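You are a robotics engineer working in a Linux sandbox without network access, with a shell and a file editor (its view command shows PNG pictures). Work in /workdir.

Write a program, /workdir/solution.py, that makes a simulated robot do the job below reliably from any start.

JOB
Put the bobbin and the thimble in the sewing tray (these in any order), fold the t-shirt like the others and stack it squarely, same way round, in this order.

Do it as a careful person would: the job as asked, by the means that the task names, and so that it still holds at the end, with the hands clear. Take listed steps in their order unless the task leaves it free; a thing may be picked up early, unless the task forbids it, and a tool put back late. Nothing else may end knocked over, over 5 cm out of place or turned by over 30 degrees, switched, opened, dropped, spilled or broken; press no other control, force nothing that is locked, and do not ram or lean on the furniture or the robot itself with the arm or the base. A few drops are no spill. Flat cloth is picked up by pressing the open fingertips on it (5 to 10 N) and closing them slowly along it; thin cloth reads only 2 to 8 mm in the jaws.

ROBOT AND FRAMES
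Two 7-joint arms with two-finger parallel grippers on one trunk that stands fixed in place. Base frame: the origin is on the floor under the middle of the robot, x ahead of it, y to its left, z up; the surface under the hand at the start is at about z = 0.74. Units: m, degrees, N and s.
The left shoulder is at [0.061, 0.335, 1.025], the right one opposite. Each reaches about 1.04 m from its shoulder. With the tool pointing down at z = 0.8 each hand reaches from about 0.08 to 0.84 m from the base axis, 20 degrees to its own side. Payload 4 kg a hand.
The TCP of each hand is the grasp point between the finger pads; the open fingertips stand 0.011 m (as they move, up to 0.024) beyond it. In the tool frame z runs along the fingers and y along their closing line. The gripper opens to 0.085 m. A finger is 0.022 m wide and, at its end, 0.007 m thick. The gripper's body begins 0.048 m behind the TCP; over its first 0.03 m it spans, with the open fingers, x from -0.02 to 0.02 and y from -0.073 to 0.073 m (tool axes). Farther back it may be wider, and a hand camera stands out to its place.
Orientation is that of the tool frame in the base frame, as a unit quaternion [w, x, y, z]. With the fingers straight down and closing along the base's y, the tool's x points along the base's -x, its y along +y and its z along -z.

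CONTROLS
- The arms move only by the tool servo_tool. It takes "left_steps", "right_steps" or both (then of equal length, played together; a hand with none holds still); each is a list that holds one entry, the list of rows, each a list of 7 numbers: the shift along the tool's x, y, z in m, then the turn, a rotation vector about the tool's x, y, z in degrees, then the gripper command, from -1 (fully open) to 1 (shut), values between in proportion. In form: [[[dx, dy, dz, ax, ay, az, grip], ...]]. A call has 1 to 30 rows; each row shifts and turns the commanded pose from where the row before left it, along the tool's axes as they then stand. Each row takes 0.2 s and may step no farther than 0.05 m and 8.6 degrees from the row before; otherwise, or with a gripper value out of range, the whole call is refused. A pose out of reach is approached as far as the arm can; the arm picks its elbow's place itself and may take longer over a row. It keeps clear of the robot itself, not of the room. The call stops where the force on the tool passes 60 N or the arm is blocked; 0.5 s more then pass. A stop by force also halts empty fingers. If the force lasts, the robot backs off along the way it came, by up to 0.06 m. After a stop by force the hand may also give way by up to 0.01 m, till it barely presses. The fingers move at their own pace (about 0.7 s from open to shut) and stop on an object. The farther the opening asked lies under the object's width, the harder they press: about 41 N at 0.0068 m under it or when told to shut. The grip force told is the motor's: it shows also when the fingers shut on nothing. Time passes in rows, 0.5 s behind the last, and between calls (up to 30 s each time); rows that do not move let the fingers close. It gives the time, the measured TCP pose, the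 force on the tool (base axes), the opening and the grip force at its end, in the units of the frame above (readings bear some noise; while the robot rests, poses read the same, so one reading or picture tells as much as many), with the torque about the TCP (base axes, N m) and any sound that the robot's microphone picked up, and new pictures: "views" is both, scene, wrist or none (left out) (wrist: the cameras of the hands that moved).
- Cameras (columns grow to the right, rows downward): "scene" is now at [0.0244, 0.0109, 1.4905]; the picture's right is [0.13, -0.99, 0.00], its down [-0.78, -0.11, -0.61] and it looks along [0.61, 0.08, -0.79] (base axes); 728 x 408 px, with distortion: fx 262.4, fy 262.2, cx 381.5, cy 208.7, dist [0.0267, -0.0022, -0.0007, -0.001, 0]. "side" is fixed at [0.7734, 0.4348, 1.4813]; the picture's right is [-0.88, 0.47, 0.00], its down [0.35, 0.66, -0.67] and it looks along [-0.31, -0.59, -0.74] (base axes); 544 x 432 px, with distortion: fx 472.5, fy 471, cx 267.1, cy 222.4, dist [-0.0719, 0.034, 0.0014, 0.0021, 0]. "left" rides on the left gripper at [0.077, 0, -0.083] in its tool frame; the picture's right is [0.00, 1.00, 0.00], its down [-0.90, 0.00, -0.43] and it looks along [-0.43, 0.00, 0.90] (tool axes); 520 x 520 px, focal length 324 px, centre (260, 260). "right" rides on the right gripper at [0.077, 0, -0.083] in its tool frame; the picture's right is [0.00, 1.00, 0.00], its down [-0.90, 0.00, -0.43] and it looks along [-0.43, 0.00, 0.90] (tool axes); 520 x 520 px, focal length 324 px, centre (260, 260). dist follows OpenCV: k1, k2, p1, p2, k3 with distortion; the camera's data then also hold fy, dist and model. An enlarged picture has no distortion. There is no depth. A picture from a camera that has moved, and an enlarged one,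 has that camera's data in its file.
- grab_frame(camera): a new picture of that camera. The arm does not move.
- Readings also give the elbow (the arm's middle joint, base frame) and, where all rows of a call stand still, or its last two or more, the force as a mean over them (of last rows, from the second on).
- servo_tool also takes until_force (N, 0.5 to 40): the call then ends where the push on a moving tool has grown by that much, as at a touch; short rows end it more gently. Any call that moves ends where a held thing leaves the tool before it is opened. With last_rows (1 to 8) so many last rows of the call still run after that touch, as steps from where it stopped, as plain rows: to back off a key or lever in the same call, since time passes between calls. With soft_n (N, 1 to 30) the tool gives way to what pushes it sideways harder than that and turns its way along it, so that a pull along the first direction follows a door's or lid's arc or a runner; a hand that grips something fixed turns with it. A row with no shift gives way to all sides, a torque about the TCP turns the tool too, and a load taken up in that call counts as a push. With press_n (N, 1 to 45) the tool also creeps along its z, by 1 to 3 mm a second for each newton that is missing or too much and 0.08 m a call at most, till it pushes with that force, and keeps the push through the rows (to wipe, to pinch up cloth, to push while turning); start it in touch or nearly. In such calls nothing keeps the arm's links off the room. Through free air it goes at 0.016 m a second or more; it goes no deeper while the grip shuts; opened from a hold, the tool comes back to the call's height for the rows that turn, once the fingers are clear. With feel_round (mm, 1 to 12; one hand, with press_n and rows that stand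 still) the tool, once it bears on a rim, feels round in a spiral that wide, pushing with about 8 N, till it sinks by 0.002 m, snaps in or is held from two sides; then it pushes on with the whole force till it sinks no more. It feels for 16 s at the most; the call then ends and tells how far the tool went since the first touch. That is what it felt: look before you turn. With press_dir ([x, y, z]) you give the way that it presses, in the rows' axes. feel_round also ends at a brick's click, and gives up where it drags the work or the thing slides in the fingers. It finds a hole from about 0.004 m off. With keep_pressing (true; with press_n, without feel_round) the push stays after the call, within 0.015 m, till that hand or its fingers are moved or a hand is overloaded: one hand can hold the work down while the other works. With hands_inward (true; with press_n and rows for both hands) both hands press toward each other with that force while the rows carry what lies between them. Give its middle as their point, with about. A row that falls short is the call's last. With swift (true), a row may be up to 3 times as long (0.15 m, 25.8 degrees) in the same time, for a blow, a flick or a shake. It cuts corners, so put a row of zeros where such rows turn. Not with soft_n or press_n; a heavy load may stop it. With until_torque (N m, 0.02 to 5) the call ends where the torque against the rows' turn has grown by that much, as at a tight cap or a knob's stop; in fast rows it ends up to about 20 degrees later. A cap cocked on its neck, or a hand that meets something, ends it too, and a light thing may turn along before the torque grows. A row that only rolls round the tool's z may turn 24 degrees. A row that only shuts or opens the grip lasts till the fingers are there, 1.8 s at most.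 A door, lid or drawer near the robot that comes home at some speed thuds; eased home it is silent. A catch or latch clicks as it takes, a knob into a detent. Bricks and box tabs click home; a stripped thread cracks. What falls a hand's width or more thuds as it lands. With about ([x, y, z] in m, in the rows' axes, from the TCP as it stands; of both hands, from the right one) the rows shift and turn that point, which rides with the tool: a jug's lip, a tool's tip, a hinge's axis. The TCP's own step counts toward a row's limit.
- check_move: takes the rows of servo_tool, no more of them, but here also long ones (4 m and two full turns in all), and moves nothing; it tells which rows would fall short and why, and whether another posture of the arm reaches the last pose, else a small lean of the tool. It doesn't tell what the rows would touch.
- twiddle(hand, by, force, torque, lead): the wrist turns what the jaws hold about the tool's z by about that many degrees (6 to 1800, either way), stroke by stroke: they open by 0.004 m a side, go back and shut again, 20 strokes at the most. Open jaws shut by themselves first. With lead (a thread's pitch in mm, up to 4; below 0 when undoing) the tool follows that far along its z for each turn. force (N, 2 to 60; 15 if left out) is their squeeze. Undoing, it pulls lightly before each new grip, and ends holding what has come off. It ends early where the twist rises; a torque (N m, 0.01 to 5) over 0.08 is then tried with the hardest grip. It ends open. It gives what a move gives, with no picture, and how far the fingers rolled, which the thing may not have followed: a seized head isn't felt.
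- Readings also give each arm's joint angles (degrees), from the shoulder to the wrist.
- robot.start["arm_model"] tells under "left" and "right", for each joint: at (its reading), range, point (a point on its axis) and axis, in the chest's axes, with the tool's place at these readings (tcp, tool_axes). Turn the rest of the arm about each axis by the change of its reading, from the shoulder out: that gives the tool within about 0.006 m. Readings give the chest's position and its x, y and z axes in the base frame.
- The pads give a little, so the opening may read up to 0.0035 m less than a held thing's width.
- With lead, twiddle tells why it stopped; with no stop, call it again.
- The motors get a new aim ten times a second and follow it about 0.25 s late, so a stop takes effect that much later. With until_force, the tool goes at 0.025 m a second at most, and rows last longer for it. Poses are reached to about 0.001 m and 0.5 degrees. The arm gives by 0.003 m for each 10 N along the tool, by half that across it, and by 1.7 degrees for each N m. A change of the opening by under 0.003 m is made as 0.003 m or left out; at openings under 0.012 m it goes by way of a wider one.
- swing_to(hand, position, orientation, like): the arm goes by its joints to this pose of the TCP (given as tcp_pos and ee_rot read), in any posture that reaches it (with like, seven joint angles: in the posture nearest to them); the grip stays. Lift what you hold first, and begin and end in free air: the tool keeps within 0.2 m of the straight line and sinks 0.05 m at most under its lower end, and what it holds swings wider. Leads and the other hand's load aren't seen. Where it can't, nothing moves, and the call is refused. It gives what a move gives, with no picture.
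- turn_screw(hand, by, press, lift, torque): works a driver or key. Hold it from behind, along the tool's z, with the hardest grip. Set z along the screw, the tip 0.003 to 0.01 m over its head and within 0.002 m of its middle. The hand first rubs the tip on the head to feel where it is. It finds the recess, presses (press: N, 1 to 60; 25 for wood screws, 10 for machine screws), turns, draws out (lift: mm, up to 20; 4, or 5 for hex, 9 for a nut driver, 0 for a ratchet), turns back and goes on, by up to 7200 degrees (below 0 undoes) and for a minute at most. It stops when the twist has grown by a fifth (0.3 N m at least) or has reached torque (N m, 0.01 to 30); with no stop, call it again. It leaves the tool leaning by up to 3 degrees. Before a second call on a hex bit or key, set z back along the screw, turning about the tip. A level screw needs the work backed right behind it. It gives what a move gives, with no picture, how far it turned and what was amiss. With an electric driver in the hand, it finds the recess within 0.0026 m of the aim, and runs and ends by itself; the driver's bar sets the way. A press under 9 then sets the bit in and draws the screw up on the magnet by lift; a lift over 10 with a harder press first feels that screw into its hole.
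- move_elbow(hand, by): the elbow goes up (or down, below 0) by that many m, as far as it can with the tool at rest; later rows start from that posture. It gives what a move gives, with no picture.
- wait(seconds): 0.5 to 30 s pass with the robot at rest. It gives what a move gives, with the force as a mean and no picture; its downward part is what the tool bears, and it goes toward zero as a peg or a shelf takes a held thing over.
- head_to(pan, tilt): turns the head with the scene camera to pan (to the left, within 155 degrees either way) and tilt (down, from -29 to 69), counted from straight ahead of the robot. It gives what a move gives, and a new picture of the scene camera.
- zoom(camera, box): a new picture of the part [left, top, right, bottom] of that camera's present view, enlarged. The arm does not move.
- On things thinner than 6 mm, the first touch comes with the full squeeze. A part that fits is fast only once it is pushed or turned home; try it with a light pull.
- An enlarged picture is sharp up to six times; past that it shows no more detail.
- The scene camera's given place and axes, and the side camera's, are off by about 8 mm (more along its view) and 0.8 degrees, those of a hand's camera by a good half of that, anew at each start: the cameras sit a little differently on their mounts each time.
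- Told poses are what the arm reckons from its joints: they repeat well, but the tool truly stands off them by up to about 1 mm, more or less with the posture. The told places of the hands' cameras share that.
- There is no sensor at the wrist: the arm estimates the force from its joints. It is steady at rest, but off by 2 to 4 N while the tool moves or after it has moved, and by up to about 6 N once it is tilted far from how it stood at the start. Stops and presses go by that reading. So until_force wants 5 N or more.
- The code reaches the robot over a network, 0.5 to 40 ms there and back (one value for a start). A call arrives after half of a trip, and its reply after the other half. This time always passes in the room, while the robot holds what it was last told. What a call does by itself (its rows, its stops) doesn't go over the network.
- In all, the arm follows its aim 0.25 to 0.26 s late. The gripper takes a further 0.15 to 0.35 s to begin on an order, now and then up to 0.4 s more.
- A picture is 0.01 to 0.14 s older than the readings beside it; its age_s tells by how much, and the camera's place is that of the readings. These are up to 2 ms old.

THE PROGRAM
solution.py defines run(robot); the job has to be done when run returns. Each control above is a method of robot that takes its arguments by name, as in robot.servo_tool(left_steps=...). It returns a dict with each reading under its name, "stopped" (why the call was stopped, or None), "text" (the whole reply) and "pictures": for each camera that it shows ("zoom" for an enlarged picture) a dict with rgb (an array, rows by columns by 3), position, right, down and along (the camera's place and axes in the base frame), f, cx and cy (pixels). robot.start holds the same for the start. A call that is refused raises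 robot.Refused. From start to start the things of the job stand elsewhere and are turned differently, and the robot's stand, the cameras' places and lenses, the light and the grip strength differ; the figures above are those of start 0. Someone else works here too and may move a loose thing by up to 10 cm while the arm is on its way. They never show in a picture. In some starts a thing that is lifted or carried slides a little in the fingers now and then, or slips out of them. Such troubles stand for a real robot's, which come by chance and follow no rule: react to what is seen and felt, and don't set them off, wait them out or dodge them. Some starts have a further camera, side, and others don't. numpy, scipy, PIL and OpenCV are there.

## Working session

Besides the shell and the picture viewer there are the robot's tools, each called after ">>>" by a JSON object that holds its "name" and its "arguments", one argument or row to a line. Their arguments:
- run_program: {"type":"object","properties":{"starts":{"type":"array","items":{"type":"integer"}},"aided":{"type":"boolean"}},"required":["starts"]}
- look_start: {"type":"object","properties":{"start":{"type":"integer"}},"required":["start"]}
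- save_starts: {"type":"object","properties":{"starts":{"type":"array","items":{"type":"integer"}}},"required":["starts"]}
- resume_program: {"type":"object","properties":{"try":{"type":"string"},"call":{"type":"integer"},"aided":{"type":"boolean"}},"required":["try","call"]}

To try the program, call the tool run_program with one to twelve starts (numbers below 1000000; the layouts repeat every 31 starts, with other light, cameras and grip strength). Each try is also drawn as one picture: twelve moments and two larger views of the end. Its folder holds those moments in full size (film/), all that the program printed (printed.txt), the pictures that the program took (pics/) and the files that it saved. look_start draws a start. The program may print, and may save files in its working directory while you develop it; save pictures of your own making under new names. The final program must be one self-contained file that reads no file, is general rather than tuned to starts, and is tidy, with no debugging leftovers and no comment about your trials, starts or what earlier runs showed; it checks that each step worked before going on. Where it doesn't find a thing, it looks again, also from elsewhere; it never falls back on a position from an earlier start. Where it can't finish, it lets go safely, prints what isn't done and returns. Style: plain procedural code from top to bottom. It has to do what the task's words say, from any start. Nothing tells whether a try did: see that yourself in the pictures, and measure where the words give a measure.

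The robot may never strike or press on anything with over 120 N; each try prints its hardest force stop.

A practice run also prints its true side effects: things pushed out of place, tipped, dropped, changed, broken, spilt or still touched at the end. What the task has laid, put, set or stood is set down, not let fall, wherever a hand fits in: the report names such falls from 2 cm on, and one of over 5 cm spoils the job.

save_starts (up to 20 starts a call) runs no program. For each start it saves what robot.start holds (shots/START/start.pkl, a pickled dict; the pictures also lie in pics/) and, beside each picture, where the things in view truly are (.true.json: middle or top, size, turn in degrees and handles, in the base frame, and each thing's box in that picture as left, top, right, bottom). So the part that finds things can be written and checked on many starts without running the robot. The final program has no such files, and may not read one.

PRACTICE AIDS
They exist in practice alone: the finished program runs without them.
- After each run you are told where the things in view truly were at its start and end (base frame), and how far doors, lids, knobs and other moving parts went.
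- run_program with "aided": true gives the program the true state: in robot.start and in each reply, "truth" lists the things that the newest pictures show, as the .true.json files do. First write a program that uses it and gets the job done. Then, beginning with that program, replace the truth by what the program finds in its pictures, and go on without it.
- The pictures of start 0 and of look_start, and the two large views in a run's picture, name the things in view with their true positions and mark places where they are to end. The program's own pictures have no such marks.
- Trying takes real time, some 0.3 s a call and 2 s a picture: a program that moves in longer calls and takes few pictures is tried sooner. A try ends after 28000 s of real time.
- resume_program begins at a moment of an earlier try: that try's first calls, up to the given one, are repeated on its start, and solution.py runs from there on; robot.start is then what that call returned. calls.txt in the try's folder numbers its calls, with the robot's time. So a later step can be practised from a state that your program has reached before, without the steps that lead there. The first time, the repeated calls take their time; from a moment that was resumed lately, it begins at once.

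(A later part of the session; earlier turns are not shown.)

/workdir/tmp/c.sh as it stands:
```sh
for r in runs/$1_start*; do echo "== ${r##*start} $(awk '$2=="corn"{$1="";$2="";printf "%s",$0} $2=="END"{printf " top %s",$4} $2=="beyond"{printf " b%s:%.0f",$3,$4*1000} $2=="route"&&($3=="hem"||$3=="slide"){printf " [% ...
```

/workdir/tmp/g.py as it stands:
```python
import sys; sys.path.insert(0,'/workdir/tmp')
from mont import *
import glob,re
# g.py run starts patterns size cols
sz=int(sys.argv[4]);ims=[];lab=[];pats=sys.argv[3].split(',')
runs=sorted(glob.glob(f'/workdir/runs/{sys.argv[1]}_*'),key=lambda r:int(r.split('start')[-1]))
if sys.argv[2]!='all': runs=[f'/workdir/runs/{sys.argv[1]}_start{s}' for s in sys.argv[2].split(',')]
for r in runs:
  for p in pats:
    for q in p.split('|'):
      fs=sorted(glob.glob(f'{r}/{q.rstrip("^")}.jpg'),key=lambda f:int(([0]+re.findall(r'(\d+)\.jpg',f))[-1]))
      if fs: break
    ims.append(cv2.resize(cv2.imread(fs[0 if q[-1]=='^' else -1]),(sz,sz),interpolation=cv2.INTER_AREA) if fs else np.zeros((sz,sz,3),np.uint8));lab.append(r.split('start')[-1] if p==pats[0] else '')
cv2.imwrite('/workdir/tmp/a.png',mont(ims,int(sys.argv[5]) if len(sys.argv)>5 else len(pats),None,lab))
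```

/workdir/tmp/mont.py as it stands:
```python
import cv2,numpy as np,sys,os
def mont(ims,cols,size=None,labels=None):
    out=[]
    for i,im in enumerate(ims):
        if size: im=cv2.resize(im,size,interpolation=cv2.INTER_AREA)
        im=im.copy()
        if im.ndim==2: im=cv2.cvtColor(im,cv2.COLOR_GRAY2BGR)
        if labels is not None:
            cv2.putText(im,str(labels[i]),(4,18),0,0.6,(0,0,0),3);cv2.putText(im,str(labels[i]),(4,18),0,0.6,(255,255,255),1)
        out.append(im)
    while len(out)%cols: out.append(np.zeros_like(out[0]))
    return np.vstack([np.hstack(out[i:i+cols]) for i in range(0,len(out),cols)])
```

>>> {"name": "run_program", "arguments": {
  "starts": [811,847,899,935,869,889,842,878,891,886,879,892],
  "aided": true
}}

```text
start 811: the program ran to its end; ended at 509 s after 191 calls; force stops 0; side effects: none; picture: runs/083_start811/film.png
truly, at the start (base frame, m): bobbin middle [0.389, -0.159, 0.759], turned -26.0 degrees; tee tray top [0.482, 0.09, 0.744], turned 0.0 degrees; thimble middle [0.386, -0.308, 0.751], turned -72.0 degrees; baby t-shirt middle [0.574, -0.179, 0.763], its own corners (two of the hem, then the upper outer ends) [[0.645, -0.2, 0.775], [0.508, -0.265, 0.742], [0.521, -0.097, 0.741], [0.656, -0.176, 0.767]], the middle of its top edge [0.654, -0.192, 0.742], 25% lying open; folded baby t-shirt middle [0.602, -0.376, 0.77], turned -87.0 degrees; folded baby t-shirt middle [0.611, -0.371, 0.75], turned -89.0 degrees; sewing tray middle [0.482, 0.09, 0.754], turned 0.0 degrees; end cheek middle [0.519, 0.225, 0.771], turned 0.0 degrees; reel divider middle [0.557, 0.24, 0.771], turned 0.0 degrees; reel divider middle [0.481, 0.24, 0.771], turned 0.0 degrees; reel divider middle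 [0.443, 0.24, 0.771], turned 0.0 degrees; end cheek middle [0.405, 0.225, 0.771], turned 0.0 degrees; upright holder middle [0.462, 0.24, 0.747], turned 0.0 degrees; reel divider middle [0.367, 0.24, 0.771], turned 0.0 degrees
truly, at the end (base frame, m): bobbin middle [0.456, 0.09, 0.763], turned -57.0 degrees; tee tray top [0.482, 0.09, 0.744], turned 0.0 degrees; thimble middle [0.509, 0.09, 0.755], turned -73.0 degrees; baby t-shirt middle [0.599, -0.381, 0.793], its own corners (two of the hem, then the upper outer ends) [[0.678, -0.322, 0.79], [0.678, -0.428, 0.782], [0.59, -0.356, 0.793], [0.59, -0.394, 0.791]], the middle of its top edge [0.686, -0.385, 0.792], 28% lying open; reel rod middle [0.4, 0.428, 0.764], turned -180.0 degrees; guide bar middle [0.336, 0.425, 0.764], turned -180.0 degrees; rod knob middle [0.367, 0.425, 0.759], turned -180.0 degrees; rod holder middle [0.367, 0.425, 0.752], turned -90.0 degrees; dispenser board middle [0.531, 0.425, 0.75], turned -90.0 degrees; reel divider middle [0.367, 0.24, 0.771], turned 0.0 degrees; reel divider middle [0.443, 0.24, 0.771], turned 0.0 degrees; end cheek middle [0.405, 0.225, 0.771], turned 0.0 degrees; reel divider middle [0.481, 0.24, 0.771], turned 0.0 degrees; folded baby t-shirt middle [0.602, -0.376, 0.77], turned -87.0 degrees; upright holder middle [0.462, 0.24, 0.747], turned 0.0 degrees; end cheek middle [0.519, 0.225, 0.771], turned 0.0 degrees

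start 847: the program ran to its end; ended at 538 s after 225 calls; force stops 0; side effects: none; picture: runs/083_start847/film.png
truly, at the start (base frame, m): bobbin middle [0.403, -0.148, 0.759], turned 141.0 degrees; tee tray top [0.528, -0.16, 0.744], turned 96.0 degrees; thimble middle [0.466, -0.418, 0.751], turned 80.0 degrees; baby t-shirt middle [0.596, -0.386, 0.763], its own corners (two of the hem, then the upper outer ends) [[0.665, -0.414, 0.775], [0.522, -0.465, 0.742], [0.551, -0.299, 0.741], [0.678, -0.391, 0.767]], the middle of its top edge [0.674, -0.407, 0.742], 25% lying open; reel divider middle [0.467, 0.04, 0.771], turned 0.0 degrees; end cheek middle [0.505, 0.025, 0.771], turned 0.0 degrees; reel divider middle [0.543, 0.04, 0.771], turned 0.0 degrees; reel divider middle [0.581, 0.04, 0.771], turned 0.0 degrees; upright holder middle [0.562, 0.04, 0.747], turned 0.0 degrees; sewing tray middle [0.528, -0.16, 0.754], turned 96.0 degrees; folded baby t-shirt middle [0.65, -0.601, 0.77], turned -56.0 degrees; end cheek middle [0.619, 0.025, 0.771], turned 0.0 degrees; guide bar middle [0.436, 0.225, 0.764], turned -180.0 degrees; folded baby t-shirt middle [0.653, -0.594, 0.75], turned -59.0 degrees; rod knob middle [0.468, 0.225, 0.759], turned -180.0 degrees; rod holder middle [0.467, 0.225, 0.752], turned -90.0 degrees
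truly, at the end (base frame, m): bobbin middle [0.525, -0.133, 0.763], turned -167.0 degrees; tee tray top [0.528, -0.16, 0.744], turned 96.0 degrees; thimble middle [0.531, -0.187, 0.755], turned 14.0 degrees; baby t-shirt middle [0.646, -0.605, 0.793], its own corners (two of the hem, then the upper outer ends) [[0.683, -0.558, 0.782], [0.724, -0.6, 0.783], [0.627, -0.586, 0.802], [0.678, -0.617, 0.8]], the middle of its top edge [0.723, -0.557, 0.793], 28% lying open; reel rod middle [0.5, 0.228, 0.764], turned -180.0 degrees; guide bar middle [0.436, 0.225, 0.764], turned -180.0 degrees; rod knob middle [0.468, 0.225, 0.759], turned -180.0 degrees; rod holder middle [0.467, 0.225, 0.752], turned -90.0 degrees; folded baby t-shirt middle [0.651, -0.605, 0.77], turned -56.0 degrees; folded baby t-shirt middle [0.654, -0.598, 0.75], turned -58.0 degrees; sewing tray middle [0.528, -0.16, 0.754], turned 96.0 degrees; dispenser board middle [0.631, 0.225, 0.75], turned -90.0 degrees

start 899: the program ran to its end; ended at 433 s after 171 calls; force stops 0; side effects: none; picture: runs/083_start899/film.png
truly, at the start (base frame, m): bobbin middle [0.543, -0.034, 0.759], turned -164.0 degrees; tee tray top [0.632, 0.14, 0.744], turned 0.0 degrees; thimble middle [0.504, 0.032, 0.751], turned 64.0 degrees; baby t-shirt middle [0.728, -0.117, 0.763], its own corners (two of the hem, then the upper outer ends) [[0.775, -0.174, 0.775], [0.625, -0.151, 0.742], [0.73, -0.019, 0.741], [0.797, -0.16, 0.767]], the middle of its top edge [0.786, -0.172, 0.742], 25% lying open; reel divider middle [0.517, 0.29, 0.771], turned 0.0 degrees; end cheek middle [0.555, 0.275, 0.771], turned 0.0 degrees; reel divider middle [0.593, 0.29, 0.771], turned 0.0 degrees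; reel divider middle [0.631, 0.29, 0.771], turned 0.0 degrees; upright holder middle [0.612, 0.29, 0.747], turned 0.0 degrees; end cheek middle [0.669, 0.275, 0.771], turned 0.0 degrees; sewing tray middle [0.632, 0.14, 0.754], turned 0.0 degrees; reel divider middle [0.707, 0.29, 0.771], turned 0.0 degrees; guide bar middle [0.485, 0.475, 0.764], turned -180.0 degrees; rod knob middle [0.517, 0.475, 0.759], turned -180.0 degrees; rod holder middle [0.517, 0.475, 0.752], turned -90.0 degrees; reel rod middle [0.549, 0.478, 0.764], turned -180.0 degrees
truly, at the end (base frame, m): bobbin middle [0.607, 0.141, 0.763], turned -134.0 degrees; tee tray top [0.632, 0.14, 0.744], turned 0.0 degrees; thimble middle [0.659, 0.141, 0.755], turned 95.0 degrees; baby t-shirt middle [0.712, -0.319, 0.793], its own corners (two of the hem, then the upper outer ends) [[0.795, -0.255, 0.783], [0.789, -0.36, 0.787], [0.709, -0.304, 0.795], [0.722, -0.338, 0.792]], the middle of its top edge [0.794, -0.322, 0.788], 28% lying open; guide bar middle [0.485, 0.475, 0.764], turned -180.0 degrees; rod knob middle [0.517, 0.475, 0.759], turned -180.0 degrees; rod holder middle [0.517, 0.475, 0.752], turned -90.0 degrees; reel rod middle [0.549, 0.478, 0.764], turned -180.0 degrees; reel divider middle [0.517, 0.29, 0.771], turned 0.0 degrees; end cheek middle [0.555, 0.275, 0.771], turned 0.0 degrees; reel divider middle [0.593, 0.29, 0.771], turned 0.0 degrees; reel divider middle [0.631, 0.29, 0.771], turned 0.0 degrees; upright holder middle [0.612, 0.29, 0.747], turned 0.0 degrees; dispenser board middle [0.681, 0.475, 0.75], turned -90.0 degrees; end cheek middle [0.669, 0.275, 0.771], turned 0.0 degrees; folded baby t-shirt middle [0.737, -0.322, 0.77], turned -83.0 degrees

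start 935: the program ran to its end; ended at 528 s after 212 calls; force stops 0; side effects: none; picture: runs/083_start935/film.png
truly, at the start (base frame, m): bobbin middle [0.388, -0.159, 0.759], turned -26.0 degrees; tee tray top [0.482, 0.09, 0.744], turned 0.0 degrees; thimble middle [0.386, -0.308, 0.751], turned -72.0 degrees; baby t-shirt middle [0.574, -0.179, 0.763], its own corners (two of the hem, then the upper outer ends) [[0.645, -0.2, 0.775], [0.508, -0.265, 0.742], [0.521, -0.097, 0.741], [0.656, -0.176, 0.767]], the middle of its top edge [0.654, -0.192, 0.742], 25% lying open; sewing tray middle [0.482, 0.09, 0.754], turned 0.0 degrees; end cheek middle [0.405, 0.225, 0.771], turned 0.0 degrees; reel divider middle [0.367, 0.24, 0.771], turned 0.0 degrees; reel divider middle [0.443, 0.24, 0.771], turned 0.0 degrees; folded baby t-shirt middle [0.601, -0.376, 0.77], turned -87.0 degrees; reel divider middle [0.481, 0.24, 0.771], turned 0.0 degrees; end cheek middle [0.519, 0.225, 0.771], turned 0.0 degrees; upright holder middle [0.462, 0.24, 0.747], turned 0.0 degrees; folded baby t-shirt middle [0.611, -0.371, 0.75], turned -89.0 degrees; reel divider middle [0.557, 0.24, 0.771], turned 0.0 degrees
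truly, at the end (base frame, m): bobbin middle [0.457, 0.091, 0.763], turned -41.0 degrees; tee tray top [0.482, 0.09, 0.744], turned 0.0 degrees; thimble middle [0.509, 0.091, 0.755], turned -87.0 degrees; baby t-shirt middle [0.591, -0.372, 0.793], its own corners (two of the hem, then the upper outer ends) [[0.681, -0.353, 0.784], [0.666, -0.412, 0.786], [0.583, -0.358, 0.803], [0.588, -0.379, 0.785]], the middle of its top edge [0.678, -0.383, 0.782], 28% lying open; reel rod middle [0.4, 0.428, 0.764], turned -180.0 degrees; guide bar middle [0.336, 0.425, 0.764], turned -180.0 degrees; rod knob middle [0.368, 0.425, 0.759], turned -180.0 degrees; rod holder middle [0.367, 0.425, 0.752], turned -90.0 degrees; dispenser board middle [0.531, 0.425, 0.75], turned -90.0 degrees; reel divider middle [0.367, 0.24, 0.771], turned 0.0 degrees; reel divider middle [0.443, 0.24, 0.771], turned 0.0 degrees; end cheek middle [0.405, 0.225, 0.771], turned 0.0 degrees; reel divider middle [0.481, 0.24, 0.771], turned 0.0 degrees; folded baby t-shirt middle [0.602, -0.376, 0.77], turned -87.0 degrees; upright holder middle [0.462, 0.24, 0.747], turned 0.0 degrees; end cheek middle [0.519, 0.225, 0.771], turned 0.0 degrees

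start 869: the program ran to its end; ended at 572 s after 209 calls; force stops 0; side effects: none; picture: runs/083_start869/film.png
truly, at the start (base frame, m): bobbin middle [0.41, -0.064, 0.759], turned 29.0 degrees; tee tray top [0.532, 0.14, 0.744], turned 0.0 degrees; thimble middle [0.453, -0.006, 0.751], turned -49.0 degrees; baby t-shirt middle [0.579, -0.047, 0.763], its own corners (two of the hem, then the upper outer ends) [[0.636, -0.095, 0.775], [0.484, -0.1, 0.742], [0.563, 0.048, 0.741], [0.655, -0.077, 0.767]], the middle of its top edge [0.647, -0.092, 0.742], 25% lying open; end cheek middle [0.455, 0.275, 0.771], turned 0.0 degrees; reel divider middle [0.417, 0.29, 0.771], turned 0.0 degrees; folded baby t-shirt middle [0.507, -0.346, 0.77], turned -66.0 degrees; reel divider middle [0.493, 0.29, 0.771], turned 0.0 degrees; sewing tray middle [0.532, 0.14, 0.754], turned 0.0 degrees; reel divider middle [0.531, 0.29, 0.771], turned 0.0 degrees; folded baby t-shirt middle [0.513, -0.334, 0.75], turned -69.0 degrees; end cheek middle [0.569, 0.275, 0.771], turned 0.0 degrees; upright holder middle [0.512, 0.29, 0.747], turned 0.0 degrees; reel divider middle [0.607, 0.29, 0.771], turned 0.0 degrees; guide bar middle [0.386, 0.475, 0.764], turned -180.0 degrees; rod knob middle [0.418, 0.475, 0.759], turned -180.0 degrees
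truly, at the end (base frame, m): bobbin middle [0.507, 0.138, 0.763], turned 89.0 degrees; tee tray top [0.532, 0.14, 0.744], turned 0.0 degrees; thimble middle [0.562, 0.139, 0.755], turned -4.0 degrees; baby t-shirt middle [0.497, -0.35, 0.794], its own corners (two of the hem, then the upper outer ends) [[0.553, -0.276, 0.783], [0.586, -0.351, 0.789], [0.483, -0.346, 0.8], [0.496, -0.353, 0.785]], the middle of its top edge [0.581, -0.321, 0.783], 28% lying open; guide bar middle [0.386, 0.475, 0.764], turned -180.0 degrees; rod knob middle [0.418, 0.475, 0.759], turned -180.0 degrees; reel rod middle [0.45, 0.478, 0.764], turned -180.0 degrees; folded baby t-shirt middle [0.507, -0.346, 0.77], turned -66.0 degrees; rod holder middle [0.417, 0.475, 0.752], turned -90.0 degrees; folded baby t-shirt middle [0.513, -0.334, 0.75], turned -69.0 degrees; reel divider middle [0.417, 0.29, 0.771], turned 0.0 degrees; end cheek middle [0.455, 0.275, 0.771], turned 0.0 degrees; reel divider middle [0.493, 0.29, 0.771], turned 0.0 degrees; reel divider middle [0.531, 0.29, 0.771], turned 0.0 degrees; dispenser board middle [0.581, 0.475, 0.75], turned -90.0 degrees; upright holder middle [0.512, 0.29, 0.747], turned 0.0 degrees

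start 889: the program ran to its end; ended at 484 s after 194 calls; force stops 0; side effects: none; picture: runs/083_start889/film.png
truly, at the start (base frame, m): bobbin middle [0.373, -0.018, 0.759], turned -72.0 degrees; tee tray top [0.482, 0.09, 0.744], turned 0.0 degrees; thimble middle [0.292, -0.212, 0.751], turned -24.0 degrees; baby t-shirt middle [0.571, -0.198, 0.763], its own corners (two of the hem, then the upper outer ends) [[0.602, -0.265, 0.775], [0.462, -0.205, 0.742], [0.596, -0.105, 0.741], [0.627, -0.258, 0.767]], the middle of its top edge [0.613, -0.267, 0.742], 25% lying open; sewing tray middle [0.482, 0.09, 0.754], turned 0.0 degrees; reel divider middle [0.443, 0.24, 0.771], turned 0.0 degrees; end cheek middle [0.405, 0.225, 0.771], turned 0.0 degrees; reel divider middle [0.481, 0.24, 0.771], turned 0.0 degrees; end cheek middle [0.519, 0.225, 0.771], turned 0.0 degrees; reel divider middle [0.367, 0.24, 0.771], turned 0.0 degrees; folded baby t-shirt middle [0.534, -0.379, 0.77], turned -116.0 degrees; reel divider middle [0.557, 0.24, 0.771], turned 0.0 degrees; upright holder middle [0.462, 0.24, 0.747], turned 0.0 degrees; folded baby t-shirt middle [0.542, -0.382, 0.75], turned -118.0 degrees; rod knob middle [0.367, 0.425, 0.759], turned -180.0 degrees
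truly, at the end (base frame, m): bobbin middle [0.458, 0.091, 0.763], turned -25.0 degrees; tee tray top [0.482, 0.093, 0.744], turned 1.0 degrees; thimble middle [0.507, 0.092, 0.755], turned 38.0 degrees; baby t-shirt middle [0.521, -0.378, 0.793], its own corners (two of the hem, then the upper outer ends) [[0.635, -0.36, 0.787], [0.571, -0.459, 0.788], [0.506, -0.369, 0.796], [0.514, -0.384, 0.791]], the middle of its top edge [0.592, -0.419, 0.784], 28% lying open; reel rod middle [0.4, 0.428, 0.764], turned -180.0 degrees; guide bar middle [0.336, 0.425, 0.764], turned -180.0 degrees; rod knob middle [0.367, 0.425, 0.759], turned -180.0 degrees; rod holder middle [0.367, 0.425, 0.752], turned -90.0 degrees; folded baby t-shirt middle [0.534, -0.379, 0.77], turned -116.0 degrees; dispenser board middle [0.531, 0.425, 0.75], turned -90.0 degrees; folded baby t-shirt middle [0.542, -0.382, 0.75], turned -118.0 degrees; reel divider middle [0.367, 0.24, 0.771], turned 0.0 degrees; reel divider middle [0.443, 0.24, 0.771], turned 0.0 degrees; end cheek middle [0.405, 0.225, 0.771], turned 0.0 degrees; reel divider middle [0.481, 0.24, 0.771], turned 0.0 degrees; upright holder middle [0.462, 0.24, 0.747], turned 0.0 degrees

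start 842: the program ran to its end; ended at 555 s after 211 calls; force stops 0; side effects: none; picture: runs/083_start842/film.png
truly, at the start (base frame, m): bobbin middle [0.389, -0.159, 0.759], turned -26.0 degrees; tee tray top [0.482, 0.09, 0.744], turned 0.0 degrees; thimble middle [0.386, -0.308, 0.751], turned -72.0 degrees; baby t-shirt middle [0.574, -0.179, 0.763], its own corners (two of the hem, then the upper outer ends) [[0.645, -0.2, 0.775], [0.508, -0.265, 0.742], [0.521, -0.097, 0.741], [0.656, -0.176, 0.767]], the middle of its top edge [0.654, -0.192, 0.742], 25% lying open; sewing tray middle [0.482, 0.09, 0.754], turned 0.0 degrees; folded baby t-shirt middle [0.602, -0.376, 0.77], turned -87.0 degrees; end cheek middle [0.519, 0.225, 0.771], turned 0.0 degrees; folded baby t-shirt middle [0.611, -0.371, 0.75], turned -89.0 degrees; reel divider middle [0.557, 0.24, 0.771], turned 0.0 degrees; reel divider middle [0.481, 0.24, 0.771], turned 0.0 degrees; reel divider middle [0.443, 0.24, 0.771], turned 0.0 degrees; end cheek middle [0.405, 0.225, 0.771], turned 0.0 degrees; upright holder middle [0.462, 0.24, 0.747], turned 0.0 degrees; reel divider middle [0.367, 0.24, 0.771], turned 0.0 degrees
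truly, at the end (base frame, m): bobbin middle [0.453, 0.092, 0.763], turned -57.0 degrees; tee tray top [0.482, 0.09, 0.744], turned 0.0 degrees; thimble middle [0.509, 0.091, 0.755], turned -88.0 degrees; baby t-shirt middle [0.595, -0.379, 0.793], its own corners (two of the hem, then the upper outer ends) [[0.685, -0.333, 0.782], [0.663, -0.415, 0.788], [0.596, -0.361, 0.801], [0.607, -0.401, 0.785]], the middle of its top edge [0.687, -0.393, 0.782], 29% lying open; reel rod middle [0.4, 0.428, 0.764], turned -180.0 degrees; guide bar middle [0.336, 0.425, 0.764], turned -180.0 degrees; rod knob middle [0.367, 0.425, 0.759], turned -180.0 degrees; rod holder middle [0.367, 0.425, 0.752], turned -90.0 degrees; dispenser board middle [0.531, 0.425, 0.75], turned -90.0 degrees; reel divider middle [0.367, 0.24, 0.771], turned 0.0 degrees; reel divider middle [0.443, 0.24, 0.771], turned 0.0 degrees; end cheek middle [0.405, 0.225, 0.771], turned 0.0 degrees; reel divider middle [0.481, 0.24, 0.771], turned 0.0 degrees; folded baby t-shirt middle [0.602, -0.376, 0.77], turned -87.0 degrees; upright holder middle [0.462, 0.24, 0.747], turned 0.0 degrees; end cheek middle [0.519, 0.225, 0.771], turned 0.0 degrees

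start 878: the program ran to its end; ended at 494 s after 199 calls; force stops 0; side effects: none; picture: runs/083_start878/film.png
truly, at the start (base frame, m): bobbin middle [0.403, -0.148, 0.759], turned 141.0 degrees; tee tray top [0.528, -0.16, 0.744], turned 96.0 degrees; thimble middle [0.466, -0.418, 0.751], turned 80.0 degrees; baby t-shirt middle [0.596, -0.386, 0.763], its own corners (two of the hem, then the upper outer ends) [[0.665, -0.413, 0.775], [0.522, -0.465, 0.742], [0.551, -0.299, 0.741], [0.678, -0.391, 0.767]], the middle of its top edge [0.674, -0.407, 0.742], 25% lying open; reel divider middle [0.543, 0.04, 0.771], turned 0.0 degrees; end cheek middle [0.505, 0.025, 0.771], turned 0.0 degrees; reel divider middle [0.581, 0.04, 0.771], turned 0.0 degrees; end cheek middle [0.619, 0.025, 0.771], turned 0.0 degrees; reel divider middle [0.467, 0.04, 0.771], turned 0.0 degrees; upright holder middle [0.562, 0.04, 0.747], turned 0.0 degrees; reel divider middle [0.657, 0.04, 0.771], turned 0.0 degrees; sewing tray middle [0.528, -0.16, 0.754], turned 96.0 degrees; folded baby t-shirt middle [0.65, -0.601, 0.77], turned -56.0 degrees; folded baby t-shirt middle [0.653, -0.594, 0.75], turned -59.0 degrees; rod knob middle [0.468, 0.225, 0.759], turned -180.0 degrees; guide bar middle [0.436, 0.225, 0.764], turned -180.0 degrees
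truly, at the end (base frame, m): bobbin middle [0.525, -0.132, 0.763], turned -152.0 degrees; tee tray top [0.528, -0.16, 0.744], turned 96.0 degrees; thimble middle [0.532, -0.188, 0.755], turned 12.0 degrees; baby t-shirt middle [0.645, -0.611, 0.793], its own corners (two of the hem, then the upper outer ends) [[0.699, -0.512, 0.779], [0.728, -0.606, 0.792], [0.633, -0.603, 0.803], [0.664, -0.617, 0.787]], the middle of its top edge [0.72, -0.564, 0.782], 29% lying open; reel rod middle [0.5, 0.228, 0.764], turned -180.0 degrees; guide bar middle [0.436, 0.225, 0.764], turned -180.0 degrees; rod knob middle [0.468, 0.225, 0.759], turned -180.0 degrees; rod holder middle [0.467, 0.225, 0.752], turned -90.0 degrees; folded baby t-shirt middle [0.651, -0.61, 0.77], turned -54.0 degrees; folded baby t-shirt middle [0.654, -0.602, 0.75], turned -56.0 degrees; sewing tray middle [0.528, -0.16, 0.754], turned 96.0 degrees; dispenser board middle [0.631, 0.225, 0.75], turned -90.0 degrees

start 891: the program ran to its end; ended at 579 s after 209 calls; force stops 0; side effects: none; picture: runs/083_start891/film.png
truly, at the start (base frame, m): bobbin middle [0.505, -0.071, 0.759], turned 177.0 degrees; tee tray top [0.514, 0.072, 0.744], turned -19.0 degrees; thimble middle [0.439, -0.172, 0.751], turned 119.0 degrees; baby t-shirt middle [0.731, -0.208, 0.763], its own corners (two of the hem, then the upper outer ends) [[0.793, -0.247, 0.775], [0.644, -0.273, 0.742], [0.702, -0.115, 0.741], [0.81, -0.227, 0.767]], the middle of its top edge [0.804, -0.243, 0.742], 25% lying open; sewing tray middle [0.514, 0.072, 0.754], turned -19.0 degrees; reel divider middle [0.517, 0.24, 0.771], turned 0.0 degrees; end cheek middle [0.555, 0.225, 0.771], turned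 0.0 degrees; reel divider middle [0.593, 0.24, 0.771], turned 0.0 degrees; reel divider middle [0.631, 0.24, 0.771], turned 0.0 degrees; folded baby t-shirt middle [0.667, -0.394, 0.77], turned -121.0 degrees; upright holder middle [0.612, 0.24, 0.747], turned 0.0 degrees; end cheek middle [0.669, 0.225, 0.771], turned 0.0 degrees; folded baby t-shirt middle [0.675, -0.395, 0.75], turned -124.0 degrees; reel divider middle [0.707, 0.24, 0.771], turned 0.0 degrees
truly, at the end (base frame, m): bobbin middle [0.538, 0.063, 0.763], turned -101.0 degrees; tee tray top [0.514, 0.072, 0.744], turned -19.0 degrees; thimble middle [0.491, 0.08, 0.755], turned 69.0 degrees; baby t-shirt middle [0.653, -0.387, 0.794], its own corners (two of the hem, then the upper outer ends) [[0.739, -0.408, 0.785], [0.686, -0.452, 0.785], [0.658, -0.365, 0.804], [0.642, -0.375, 0.786]], the middle of its top edge [0.736, -0.435, 0.782], 28% lying open; guide bar middle [0.486, 0.425, 0.764], turned -180.0 degrees; rod knob middle [0.517, 0.425, 0.759], turned -180.0 degrees; reel rod middle [0.55, 0.428, 0.764], turned -180.0 degrees; rod holder middle [0.517, 0.425, 0.752], turned -90.0 degrees; reel divider middle [0.517, 0.24, 0.771], turned 0.0 degrees; end cheek middle [0.555, 0.225, 0.771], turned 0.0 degrees; folded baby t-shirt middle [0.667, -0.394, 0.77], turned -121.0 degrees; reel divider middle [0.593, 0.24, 0.771], turned 0.0 degrees; folded baby t-shirt middle [0.675, -0.395, 0.75], turned -124.0 degrees; dispenser board middle [0.681, 0.425, 0.75], turned -90.0 degrees; reel divider middle [0.631, 0.24, 0.771], turned 0.0 degrees; upright holder middle [0.612, 0.24, 0.747], turned 0.0 degrees

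start 886: the program ran to its end; ended at 658 s after 233 calls; force stops 0; side effects: none; picture: runs/083_start886/film.png
truly, at the start (base frame, m): bobbin middle [0.451, -0.216, 0.759], turned -38.0 degrees; tee tray top [0.46, 0.06, 0.744], turned -146.0 degrees; thimble middle [0.482, -0.108, 0.751], turned 141.0 degrees; baby t-shirt middle [0.607, -0.162, 0.763], its own corners (two of the hem, then the upper outer ends) [[0.668, -0.203, 0.775], [0.518, -0.225, 0.742], [0.58, -0.069, 0.741], [0.685, -0.184, 0.767]], the middle of its top edge [0.679, -0.199, 0.742], 25% lying open; folded baby t-shirt middle [0.544, -0.389, 0.77], turned -100.0 degrees; folded baby t-shirt middle [0.553, -0.394, 0.75], turned -103.0 degrees; sewing tray middle [0.46, 0.06, 0.754], turned -146.0 degrees; end cheek middle [0.455, 0.225, 0.771], turned 0.0 degrees; reel divider middle [0.417, 0.24, 0.771], turned 0.0 degrees; reel divider middle [0.493, 0.24, 0.771], turned 0.0 degrees; reel divider middle [0.531, 0.24, 0.771], turned 0.0 degrees; end cheek middle [0.569, 0.225, 0.771], turned 0.0 degrees; upright holder middle [0.512, 0.24, 0.747], turned 0.0 degrees; reel divider middle [0.607, 0.24, 0.771], turned 0.0 degrees; rod knob middle [0.417, 0.425, 0.759], turned -180.0 degrees; guide bar middle [0.386, 0.425, 0.764], turned -180.0 degrees
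truly, at the end (base frame, m): bobbin middle [0.439, 0.045, 0.763], turned -47.0 degrees; tee tray top [0.46, 0.06, 0.744], turned -146.0 degrees; thimble middle [0.484, 0.076, 0.755], turned 144.0 degrees; baby t-shirt middle [0.528, -0.382, 0.793], its own corners (two of the hem, then the upper outer ends) [[0.606, -0.381, 0.788], [0.615, -0.447, 0.788], [0.525, -0.399, 0.794], [0.554, -0.399, 0.786]], the middle of its top edge [0.608, -0.39, 0.789], 26% lying open; guide bar middle [0.386, 0.425, 0.764], turned -180.0 degrees; rod knob middle [0.417, 0.425, 0.759], turned -180.0 degrees; reel rod middle [0.45, 0.428, 0.764], turned -180.0 degrees; rod holder middle [0.417, 0.425, 0.752], turned -90.0 degrees; folded baby t-shirt middle [0.544, -0.389, 0.77], turned -100.0 degrees; folded baby t-shirt middle [0.553, -0.394, 0.75], turned -103.0 degrees; reel divider middle [0.417, 0.24, 0.771], turned 0.0 degrees; dispenser board middle [0.581, 0.425, 0.75], turned -90.0 degrees; end cheek middle [0.455, 0.225, 0.771], turned 0.0 degrees; reel divider middle [0.493, 0.24, 0.771], turned 0.0 degrees; reel divider middle [0.531, 0.24, 0.771], turned 0.0 degrees; upright holder middle [0.512, 0.24, 0.747], turned 0.0 degrees

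start 879: the program ran to its end; ended at 554 s after 200 calls; force stops 0; side effects: none; picture: runs/083_start879/film.png
truly, at the start (base frame, m): bobbin middle [0.382, -0.12, 0.759], turned -58.0 degrees; tee tray top [0.532, 0.14, 0.744], turned 0.0 degrees; thimble middle [0.388, 0.051, 0.751], turned 49.0 degrees; baby t-shirt middle [0.539, -0.112, 0.763], its own corners (two of the hem, then the upper outer ends) [[0.592, -0.163, 0.775], [0.441, -0.158, 0.742], [0.529, -0.015, 0.741], [0.613, -0.147, 0.767]], the middle of its top edge [0.603, -0.161, 0.742], 25% lying open; folded baby t-shirt middle [0.573, -0.334, 0.77], turned -117.0 degrees; folded baby t-shirt middle [0.581, -0.336, 0.75], turned -120.0 degrees; end cheek middle [0.455, 0.275, 0.771], turned 0.0 degrees; sewing tray middle [0.532, 0.14, 0.754], turned 0.0 degrees; reel divider middle [0.417, 0.29, 0.771], turned 0.0 degrees; reel divider middle [0.493, 0.29, 0.771], turned 0.0 degrees; reel divider middle [0.531, 0.29, 0.771], turned 0.0 degrees; end cheek middle [0.569, 0.275, 0.771], turned 0.0 degrees; upright holder middle [0.512, 0.29, 0.747], turned 0.0 degrees; reel divider middle [0.607, 0.29, 0.771], turned 0.0 degrees; guide bar middle [0.386, 0.475, 0.764], turned -180.0 degrees; rod knob middle [0.418, 0.475, 0.759], turned -180.0 degrees
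truly, at the end (base frame, m): bobbin middle [0.508, 0.142, 0.763], turned 5.0 degrees; tee tray top [0.532, 0.14, 0.744], turned 0.0 degrees; thimble middle [0.559, 0.14, 0.755], turned 94.0 degrees; baby t-shirt middle [0.567, -0.329, 0.793], its own corners (two of the hem, then the upper outer ends) [[0.661, -0.326, 0.784], [0.594, -0.42, 0.782], [0.565, -0.301, 0.796], [0.564, -0.348, 0.794]], the middle of its top edge [0.648, -0.371, 0.786], 31% lying open; guide bar middle [0.386, 0.475, 0.764], turned -180.0 degrees; rod knob middle [0.418, 0.475, 0.759], turned -180.0 degrees; reel rod middle [0.45, 0.478, 0.764], turned -180.0 degrees; rod holder middle [0.417, 0.475, 0.752], turned -90.0 degrees; reel divider middle [0.417, 0.29, 0.771], turned 0.0 degrees; folded baby t-shirt middle [0.573, -0.334, 0.77], turned -117.0 degrees; end cheek middle [0.455, 0.275, 0.771], turned 0.0 degrees; reel divider middle [0.493, 0.29, 0.771], turned 0.0 degrees; folded baby t-shirt middle [0.581, -0.336, 0.75], turned -120.0 degrees; reel divider middle [0.531, 0.29, 0.771], turned 0.0 degrees; dispenser board middle [0.581, 0.475, 0.75], turned -90.0 degrees; upright holder middle [0.512, 0.29, 0.747], turned 0.0 degrees

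start 892: the program ran to its end; ended at 302 s after 112 calls; force stops 0; side effects: none; picture: runs/083_start892/film.png
truly, at the start (base frame, m): bobbin middle [0.526, -0.02, 0.759], turned 74.0 degrees; tee tray top [0.482, 0.09, 0.744], turned 0.0 degrees; thimble middle [0.277, -0.133, 0.751], turned -174.0 degrees; baby t-shirt middle [0.555, -0.17, 0.763], its own corners (two of the hem, then the upper outer ends) [[0.618, -0.208, 0.775], [0.469, -0.237, 0.742], [0.524, -0.078, 0.741], [0.634, -0.188, 0.767]], the middle of its top edge [0.628, -0.203, 0.742], 25% lying open; end cheek middle [0.519, 0.225, 0.771], turned 0.0 degrees; reel divider middle [0.557, 0.24, 0.771], turned 0.0 degrees; reel divider middle [0.481, 0.24, 0.771], turned 0.0 degrees; sewing tray middle [0.482, 0.09, 0.754], turned 0.0 degrees; reel divider middle [0.443, 0.24, 0.771], turned 0.0 degrees; end cheek middle [0.405, 0.225, 0.771], turned 0.0 degrees; upright holder middle [0.462, 0.24, 0.747], turned 0.0 degrees; reel divider middle [0.367, 0.24, 0.771], turned 0.0 degrees; folded baby t-shirt middle [0.621, -0.421, 0.77], turned -85.0 degrees; folded baby t-shirt middle [0.631, -0.414, 0.75], turned -88.0 degrees; dispenser board middle [0.531, 0.425, 0.75], turned -90.0 degrees; rod knob middle [0.368, 0.425, 0.759], turned -180.0 degrees
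truly, at the end (base frame, m): bobbin middle [0.512, 0.09, 0.763], turned 24.0 degrees; tee tray top [0.482, 0.09, 0.744], turned 0.0 degrees; thimble middle [0.457, 0.09, 0.755], turned -114.0 degrees; baby t-shirt middle [0.479, -0.132, 0.746], its own corners (two of the hem, then the upper outer ends) [[0.577, -0.282, 0.742], [0.467, -0.308, 0.751], [0.313, -0.116, 0.749], [0.658, -0.039, 0.749]], the middle of its top edge [0.453, 0.021, 0.742], 79% lying open; reel rod middle [0.4, 0.428, 0.764], turned -180.0 degrees; guide bar middle [0.336, 0.425, 0.764], turned -180.0 degrees; rod knob middle [0.368, 0.425, 0.759], turned -180.0 degrees; rod holder middle [0.367, 0.425, 0.752], turned -90.0 degrees; dispenser board middle [0.531, 0.425, 0.75], turned -90.0 degrees; reel divider middle [0.367, 0.24, 0.771], turned 0.0 degrees; reel divider middle [0.443, 0.24, 0.771], turned 0.0 degrees; end cheek middle [0.405, 0.225, 0.771], turned 0.0 degrees; reel divider middle [0.481, 0.24, 0.771], turned 0.0 degrees; folded baby t-shirt middle [0.621, -0.421, 0.77], turned -85.0 degrees; upright holder middle [0.462, 0.24, 0.747], turned 0.0 degrees; end cheek middle [0.519, 0.225, 0.771], turned 0.0 degrees
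Stopped, as the shirt's side would not fold. Not done: fold the t-shirt; stack it squarely.
```

```bash
cd /workdir; sh tmp/c.sh 083; python3 tmp/meas.py 083 all 330 4; for s in 886 879 892; do echo == $s; grep -E "sides|pinch|route side|carry|GIVE" runs/083_start$s/log.txt | cut -c1-150; done
```

```text
== 811  [hem 7]  strip ((28 8 20) (-28 2 10)) [slide 0]  bundle ((59 164 13) (-53 173 2))  hang ((48 26 -161) (-33 22 -158))  laid ((-51 81 49) (51 77 42)) top 0.811} b-1:2 b1:11
== 842  [hem 10]  strip ((14 5 11) (-4 1 9))  bundle ((21 152 5) (-22 164 2)) <424 STOP stopped in row 1 (right hand): the arm was blocked > [slide 0]  bundle ((22 152 5) (-21 165 2))  hang ((45 6 -156) (-22 30 -140))  laid ((-36 91 42) (43 64 49)) top 0.812} b-1:2 b1:14
== 847  [slide 10] <337 STOP stopped in row 3 (right hand): the held thing left > [hem 10]  strip ((6 2 19) (-22 6 11)) [slide 0]  bundle ((24 173 2) (-36 168 2))  hang ((26 47 -176) (-22 9 -145))  laid ((-18 56 42) (38 68 44)) top 0.814} b-1:3 b1:3
== 869  [slide 0] [hem 9]  strip ((22 13 10) (-14 1 9)) [slide 0]  bundle ((47 159 12) (-8 172 2))  hang ((41 0 -144) (-23 7 -155)) <512 STOP stopped in row 11 (right hand): the arm was blocked> <516 STOP stopped in row 5 (right hand): the arm was blocked >  laid ((-47 74 46) (34 77 49)) top 0.815} b-1:4 b1:6
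== 878  [slide 10] [hem 9]  strip ((18 2 16) (-15 10 16)) [slide 0]  bundle ((28 168 2) (-33 164 4))  hang ((51 1 -162) (-31 14 -143))  laid ((-49 100 40) (43 70 52)) top 0.813} b-1:9 b1:6
== 879  [slide 0] <338 STOP stopped in row 3 (right hand): the held thing left > [hem 7]  strip ((34 9 16) (-56 -4 16)) [slide 0]  bundle ((61 169 2) (-86 158 12))  hang ((46 13 -156) (-77 19 -143))  laid ((-46 78 43) (66 63 42)) top 0.812} b-1:7 b1:10
== 886  [slide 0] [hem 16]  strip ((12 6 19) (5 6 8)) [slide 0]  bundle ((12 165 2) (-25 167 8))  hang ((14 16 -138) (-36 6 -152))  laid ((-17 63 47) (44 86 48)) top 0.813} b-1:3 b1:0
== 889  [hem 7]  strip ((22 10 23) (-28 1 16)) [slide 0]  bundle ((55 172 9) (-40 170 2))  hang ((48 6 -154) (-45 11 -154))  laid ((-62 85 47) (55 74 49)) top 0.811} b-1:2 b1:9
== 891  [slide 1] <395 STOP stopped in row 3 (right hand): the held thing left > [hem 31]  strip ((22 13 9) (-25 6 10))  bundle ((24 173 2) (-27 172 2))  hang ((27 14 -145) (-30 14 -140))  laid ((-27 73 46) (39 52 45)) top 0.813} b-1:-2 b1:0
== 892  <296 GIVEUP the shirt's side would not fold>
== 899  [hem 7]  strip ((24 10 16) (-12 2 12))  bundle ((46 176 2) (-32 175 2))  hang ((49 -4 -161) (-26 -6 -148))  laid ((-60 67 43) (45 54 49)) top 0.812} b-1:9 b1:3
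== 935  [hem 7]  strip ((9 3 14) (-16 0 14)) [slide 0]  bundle ((23 168 2) (-12 175 2))  hang ((10 -2 -153) (-18 14 -149))  laid ((-19 87 43) (39 67 46)) top 0.814} b-1:9 b1:9
811 pile [180. 171.] beyond left,right,fold,collar mm [-1.  1. -1. 10.] turn -3 size [168. 162.]
842 pile [188. 172.] beyond left,right,fold,collar mm [-3.  2. -2.  6.] turn 1 size [176. 160.]
847 pile [184. 162.] beyond left,right,fold,collar mm [ 1.  0. -1.  4.] turn 1 size [173. 157.]
869 pile [181. 168.] beyond left,right,fold,collar mm [-1. -1. -1. 10.] turn 0 size [171. 159.]
878 pile [184. 170.] beyond left,right,fold,collar mm [-0. -1. -0.  4.] turn 0 size [172. 165.]
879 pile [186. 175.] beyond left,right,fold,collar mm [-1. -0. -2. 12.] turn 0 size [173. 170.]
886 pile [180. 161.] beyond left,right,fold,collar mm [ 0. -1. -2.  6.] turn 0 size [168. 152.]
889 pile [180. 171.] beyond left,right,fold,collar mm [-1. -0. -2.  8.] turn -1 size [165. 164.]
891 pile [190. 160.] beyond left,right,fold,collar mm [-3.  1. -3.  8.] turn 0 size [176. 149.]
892 no pile
899 pile [192. 169.] beyond left,right,fold,collar mm [ 1.  1. -3.  4.] turn 0 size [179. 164.]
935 pile [183. 166.] beyond left,right,fold,collar mm [ 4. -1. -3.  4.] turn 0 size [170. 162.]
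== 886
211 pinch left [ 0.578 -0.072  0.744 -5.278 -0.315 -4.347] 0.0021 28.8
216 pinch right [   0.529   -0.219    0.744 -327.227    1.003    0.653] 0.0023 28.7
221 carry None (0.0021 0.0023)
231 carry None (0.0021 0.0023)
256 sides -1 [0.12  0.122 0.186 0.205] (left right)
256 route side 6.883 {'left': 0, 'right': 0} real 589 (206.4 171.4)
281 pinch left [  0.402  -0.022   0.744 116.402  -0.023  -0.255] 0.0023 28.5
286 pinch right [   0.449   -0.261    0.745 -278.76     0.298   -0.348] 0.0027 28.2
289 carry None (0.0023 0.0027)
313 sides -1 [0.065 0.074 0.084 0.084] ()
313 sides 1 [0.103 0.113 0.178 0.198] (left right)
313 route side 19.3 {'left': 1, 'right': 0} real 764 (48.38 -8.62)
337 pinch left [  0.779  -0.076   0.746 138.616  13.456 -11.602] 0.0027 28.9
345 pinch right [  0.642  -0.289   0.743 -98.673   0.174   0.149] 0.0036 8.8
350 carry None (0.0027 0.0036)
368 sides 1 [0.067 0.064 0.068 0.067] ()
493 pinch left [  0.471  -0.218   0.746 289.245   2.191  -6.617] 0.0032 29
502 pinch right [   0.536   -0.243    0.747 -206.983  -10.415    5.805] 0.004 9.2
506 carry None (0.0032 0.004)
597 carry None (0.0063)
601 carry None (0.0063)
== 879
187 pinch left [  0.528  -0.017   0.746 -15.174  -0.529  -3.975] 0.0022 27.7
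192 pinch right [   0.45    -0.155    0.745 -159.021   -0.839   -0.505] 0.0022 27.9
197 carry None (0.0022 0.0022)
206 carry None (0.0022 0.0022)
225 sides -1 [0.094 0.094 0.084 0.087] ()
225 sides 1 [0.105 0.116 0.183 0.208] (left right)
225 route side 16.86 {'left': 0, 'right': 0} real 573 (-18.47 16.53)
252 pinch left [  0.607   0.06    0.744 251.608   0.357   0.681] 0.0022 28.2
257 pinch right [   0.573   -0.189    0.745 -253.74     0.39    -1.581] 0.0022 27.9
261 carry None (0.0022 0.0022)
290 sides 1 [0.071 0.077 0.085 0.09 ] ()
392 pinch left [ 0.376 -0.25   0.746 -2.064  5.839 -0.334] 0.0033 27.6
401 pinch right [   0.481   -0.242    0.747 -183.555   -2.514    0.307] 0.0033 8.8
405 carry None (0.0033 0.0033)
498 carry None (0.0044)
503 carry None (0.0044)
== 892
214 pinch left [ 0.523 -0.081  0.743  0.     0.573 -4.128] 0.002 29.9
219 pinch right [   0.479   -0.231    0.744 -326.031    0.177   -0.186] 0.0023 29.9
224 carry None (0.002 0.0023)
233 carry None (0.002 0.0023)
262 sides -1 [0.059 0.063 0.157 0.138] (left)
274 sides -1 [0.059 0.062 0.155 0.137] (left)
285 sides -1 [0.059 0.062 0.155 0.137] (left)
296 sides -1 [0.059 0.062 0.155 0.137] (left)
296 GIVEUP the shirt's side would not fold
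```

View /workdir/tmp/a.png

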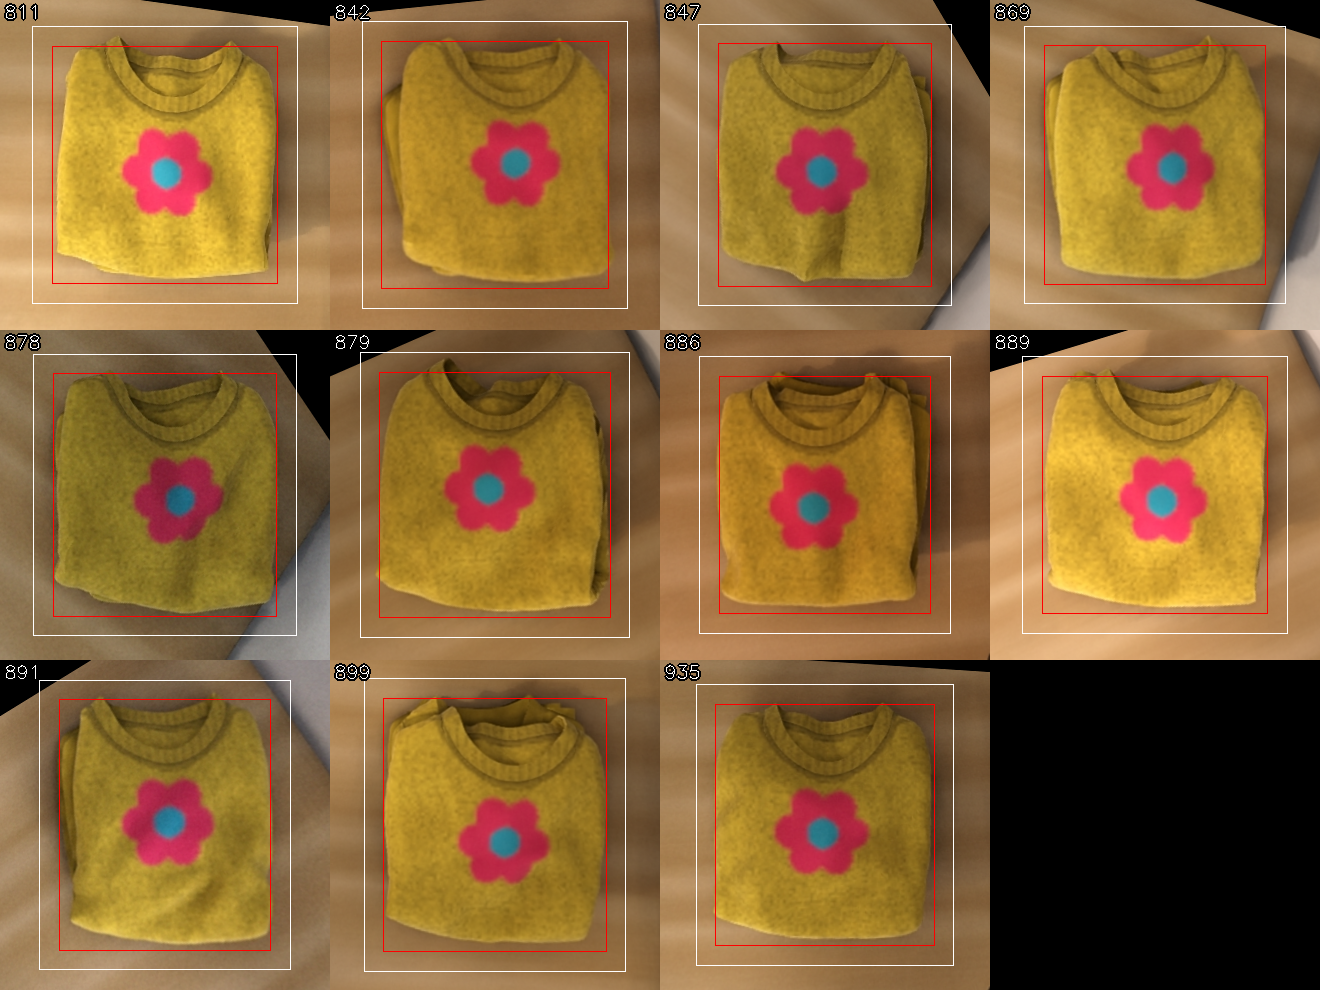

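```bash
cd /workdir && ls runs/083_start892 | head -30; python3 tmp/g.py 083 892,886,879 'side*' 300 4; cp tmp/a.png tmp/b.png; python3 tmp/g.py 083 all 'hang' 220 6; grep -E "side-1|side1" runs/083_start892/log.txt | cut -c1-260; grep -B6 -A6 STOP runs/083_start869/log.txt | cut -c1-260;  grep -B8 -A3 STOP runs/083_start842/log.txt | cut -c1-260
```

```text
calls.txt
film
film.png
heapH_1.jpg
heap_1.jpg
joints.txt
log.txt
map.jpg
pics
printed.txt
side-1H_2.jpg
side-1_2.jpg
side1H_3.jpg
side1H_4.jpg
side1H_5.jpg
side1_3.jpg
side1_4.jpg
side1_5.jpg
solution.py
state.pkl
262 side-1 (([ 0.479 -0.297] 93.54) 0.003581 0.0151 [[-0.059 -0.063 -0.067 -0.132 -0.157 -0.138 -0.105] [ 0.116  0.122  0.126  0.126  0.18   0.203  0.135]]) top 0.768
274 side1 (([ 0.479 -0.297] 93.54) [[-0.059 -0.062 -0.068 -0.13  -0.155 -0.137 -0.102] [ 0.116  0.122  0.126  0.126  0.179  0.202  0.134]]) top 0.768
285 side1 (([ 0.479 -0.297] 93.54) [[-0.059 -0.062 -0.067 -0.13  -0.155 -0.137 -0.103] [ 0.116  0.122  0.126  0.126  0.179  0.202  0.135]]) top 0.768
296 side1 (([ 0.479 -0.297] 93.54) [[-0.059 -0.062 -0.067 -0.131 -0.155 -0.137 -0.103] [ 0.116  0.122  0.126  0.126  0.179  0.202  0.135]]) top 0.768
489 route stack 5.964 {'right': 0} real 1284 None
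489     right (-154,-19,39) (-154,-24,49) (-154,-24,49) (-154,-9,12) (-154,4,-14) (-153,5,-14) (-100,14,-5) (-66,14,6) (-66,15,6) (-66,17,7) (-66,22,10) (-66,14,8) (-66,14,8) (-71,28,5)
489 corn bundle ((47 159 12) (-8 172 2))
502 scooped 0.0049 [   0.432   -0.051    0.762 -153.835  -24.263   49.362]
508 carry None (0.0043)
509 corn hang ((41 0 -144) (-23 7 -155))
512 STOP stopped in row 11 (right hand): the arm was blocked (upper arm on something outside); the commanded pose is no [-18.   5.   2. 101.  -0.  74.   1.] [-41.  22. -33. 125.  -4.  17. 129.] [-1. -3.  2.] [-2. -1. -3.]
512 carry stopped in row 11 (right hand): the arm was blocked (upper arm on something outside); the commanded pose is now the measured one (0.0043)
516 STOP stopped in row 5 (right hand): the arm was blocked (upper arm on something outside); the commanded pose is now [-18.   5.   2. 101.  -0.  74.   1.] [-36.  23. -27. 129.   0.  15. 125.] [-1.  0. -1.] [-2.  0. -2.]
517 corn laid ((-47 74 46) (34 77 49))
517 pat 0 {'right': 0}
561 END {'top_z': 0.815} real 1578
569 beyond -1 0.0035
569 beyond 1 0.0065
569 pile [ 0.503 -0.35 ] 19 [0.172 0.159 0.172 0.159] [10.622  4.037  3.466  3.21 ] [-0.002 -0.009]
380 refused right [ 47.3  63.2   7.6  36.7  18.4 104.5 -33.2] [24.157 34.233  1.43  80.915 -5.59  72.496 22.484] it found no way there; nothing moved
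401 bundle ([ 0.413 -0.148] 60.26) 0.1641 0.1591 top 0.787
401    relief [16. 32. 40. 46.]
411 pile [ 0.597 -0.375] 2 [0.164 0.158 0.164 0.158] [7.694 1.325 1.918 1.786] [-0.015  0.007]
411 pile moved [-0.    -0.001] 0
411 route stack 5.063 {'right': 0} real 998 None
411     right (-216,9,39) (-210,26,48) (-210,27,48) (-210,10,23) (-210,-1,-0) (-185,0,-0) (-135,1,-0) (-86,0,0) (-86,1,0) (-86,3,0) (-86,7,0) (-86,10,0) (-86,10,0) (-86,10,1)
411 corn bundle ((21 152 5) (-22 164 2))
424 STOP stopped in row 1 (right hand): the arm was blocked (upper arm on something outside); the commanded pose is now [-25.   6.  -5. 101.   0.  73.  -0.] [-34.  37. -43. 134. -76.  15.  42.] [-0. -0.  1.] [ 1. -0. -1.]
437 bundle ([ 0.413 -0.149] 60.6) 0.1644 0.159 top 0.787
437    relief [16. 32. 42. 56.]
437 route first 249.7 {'right': 0} real 1035 None
```

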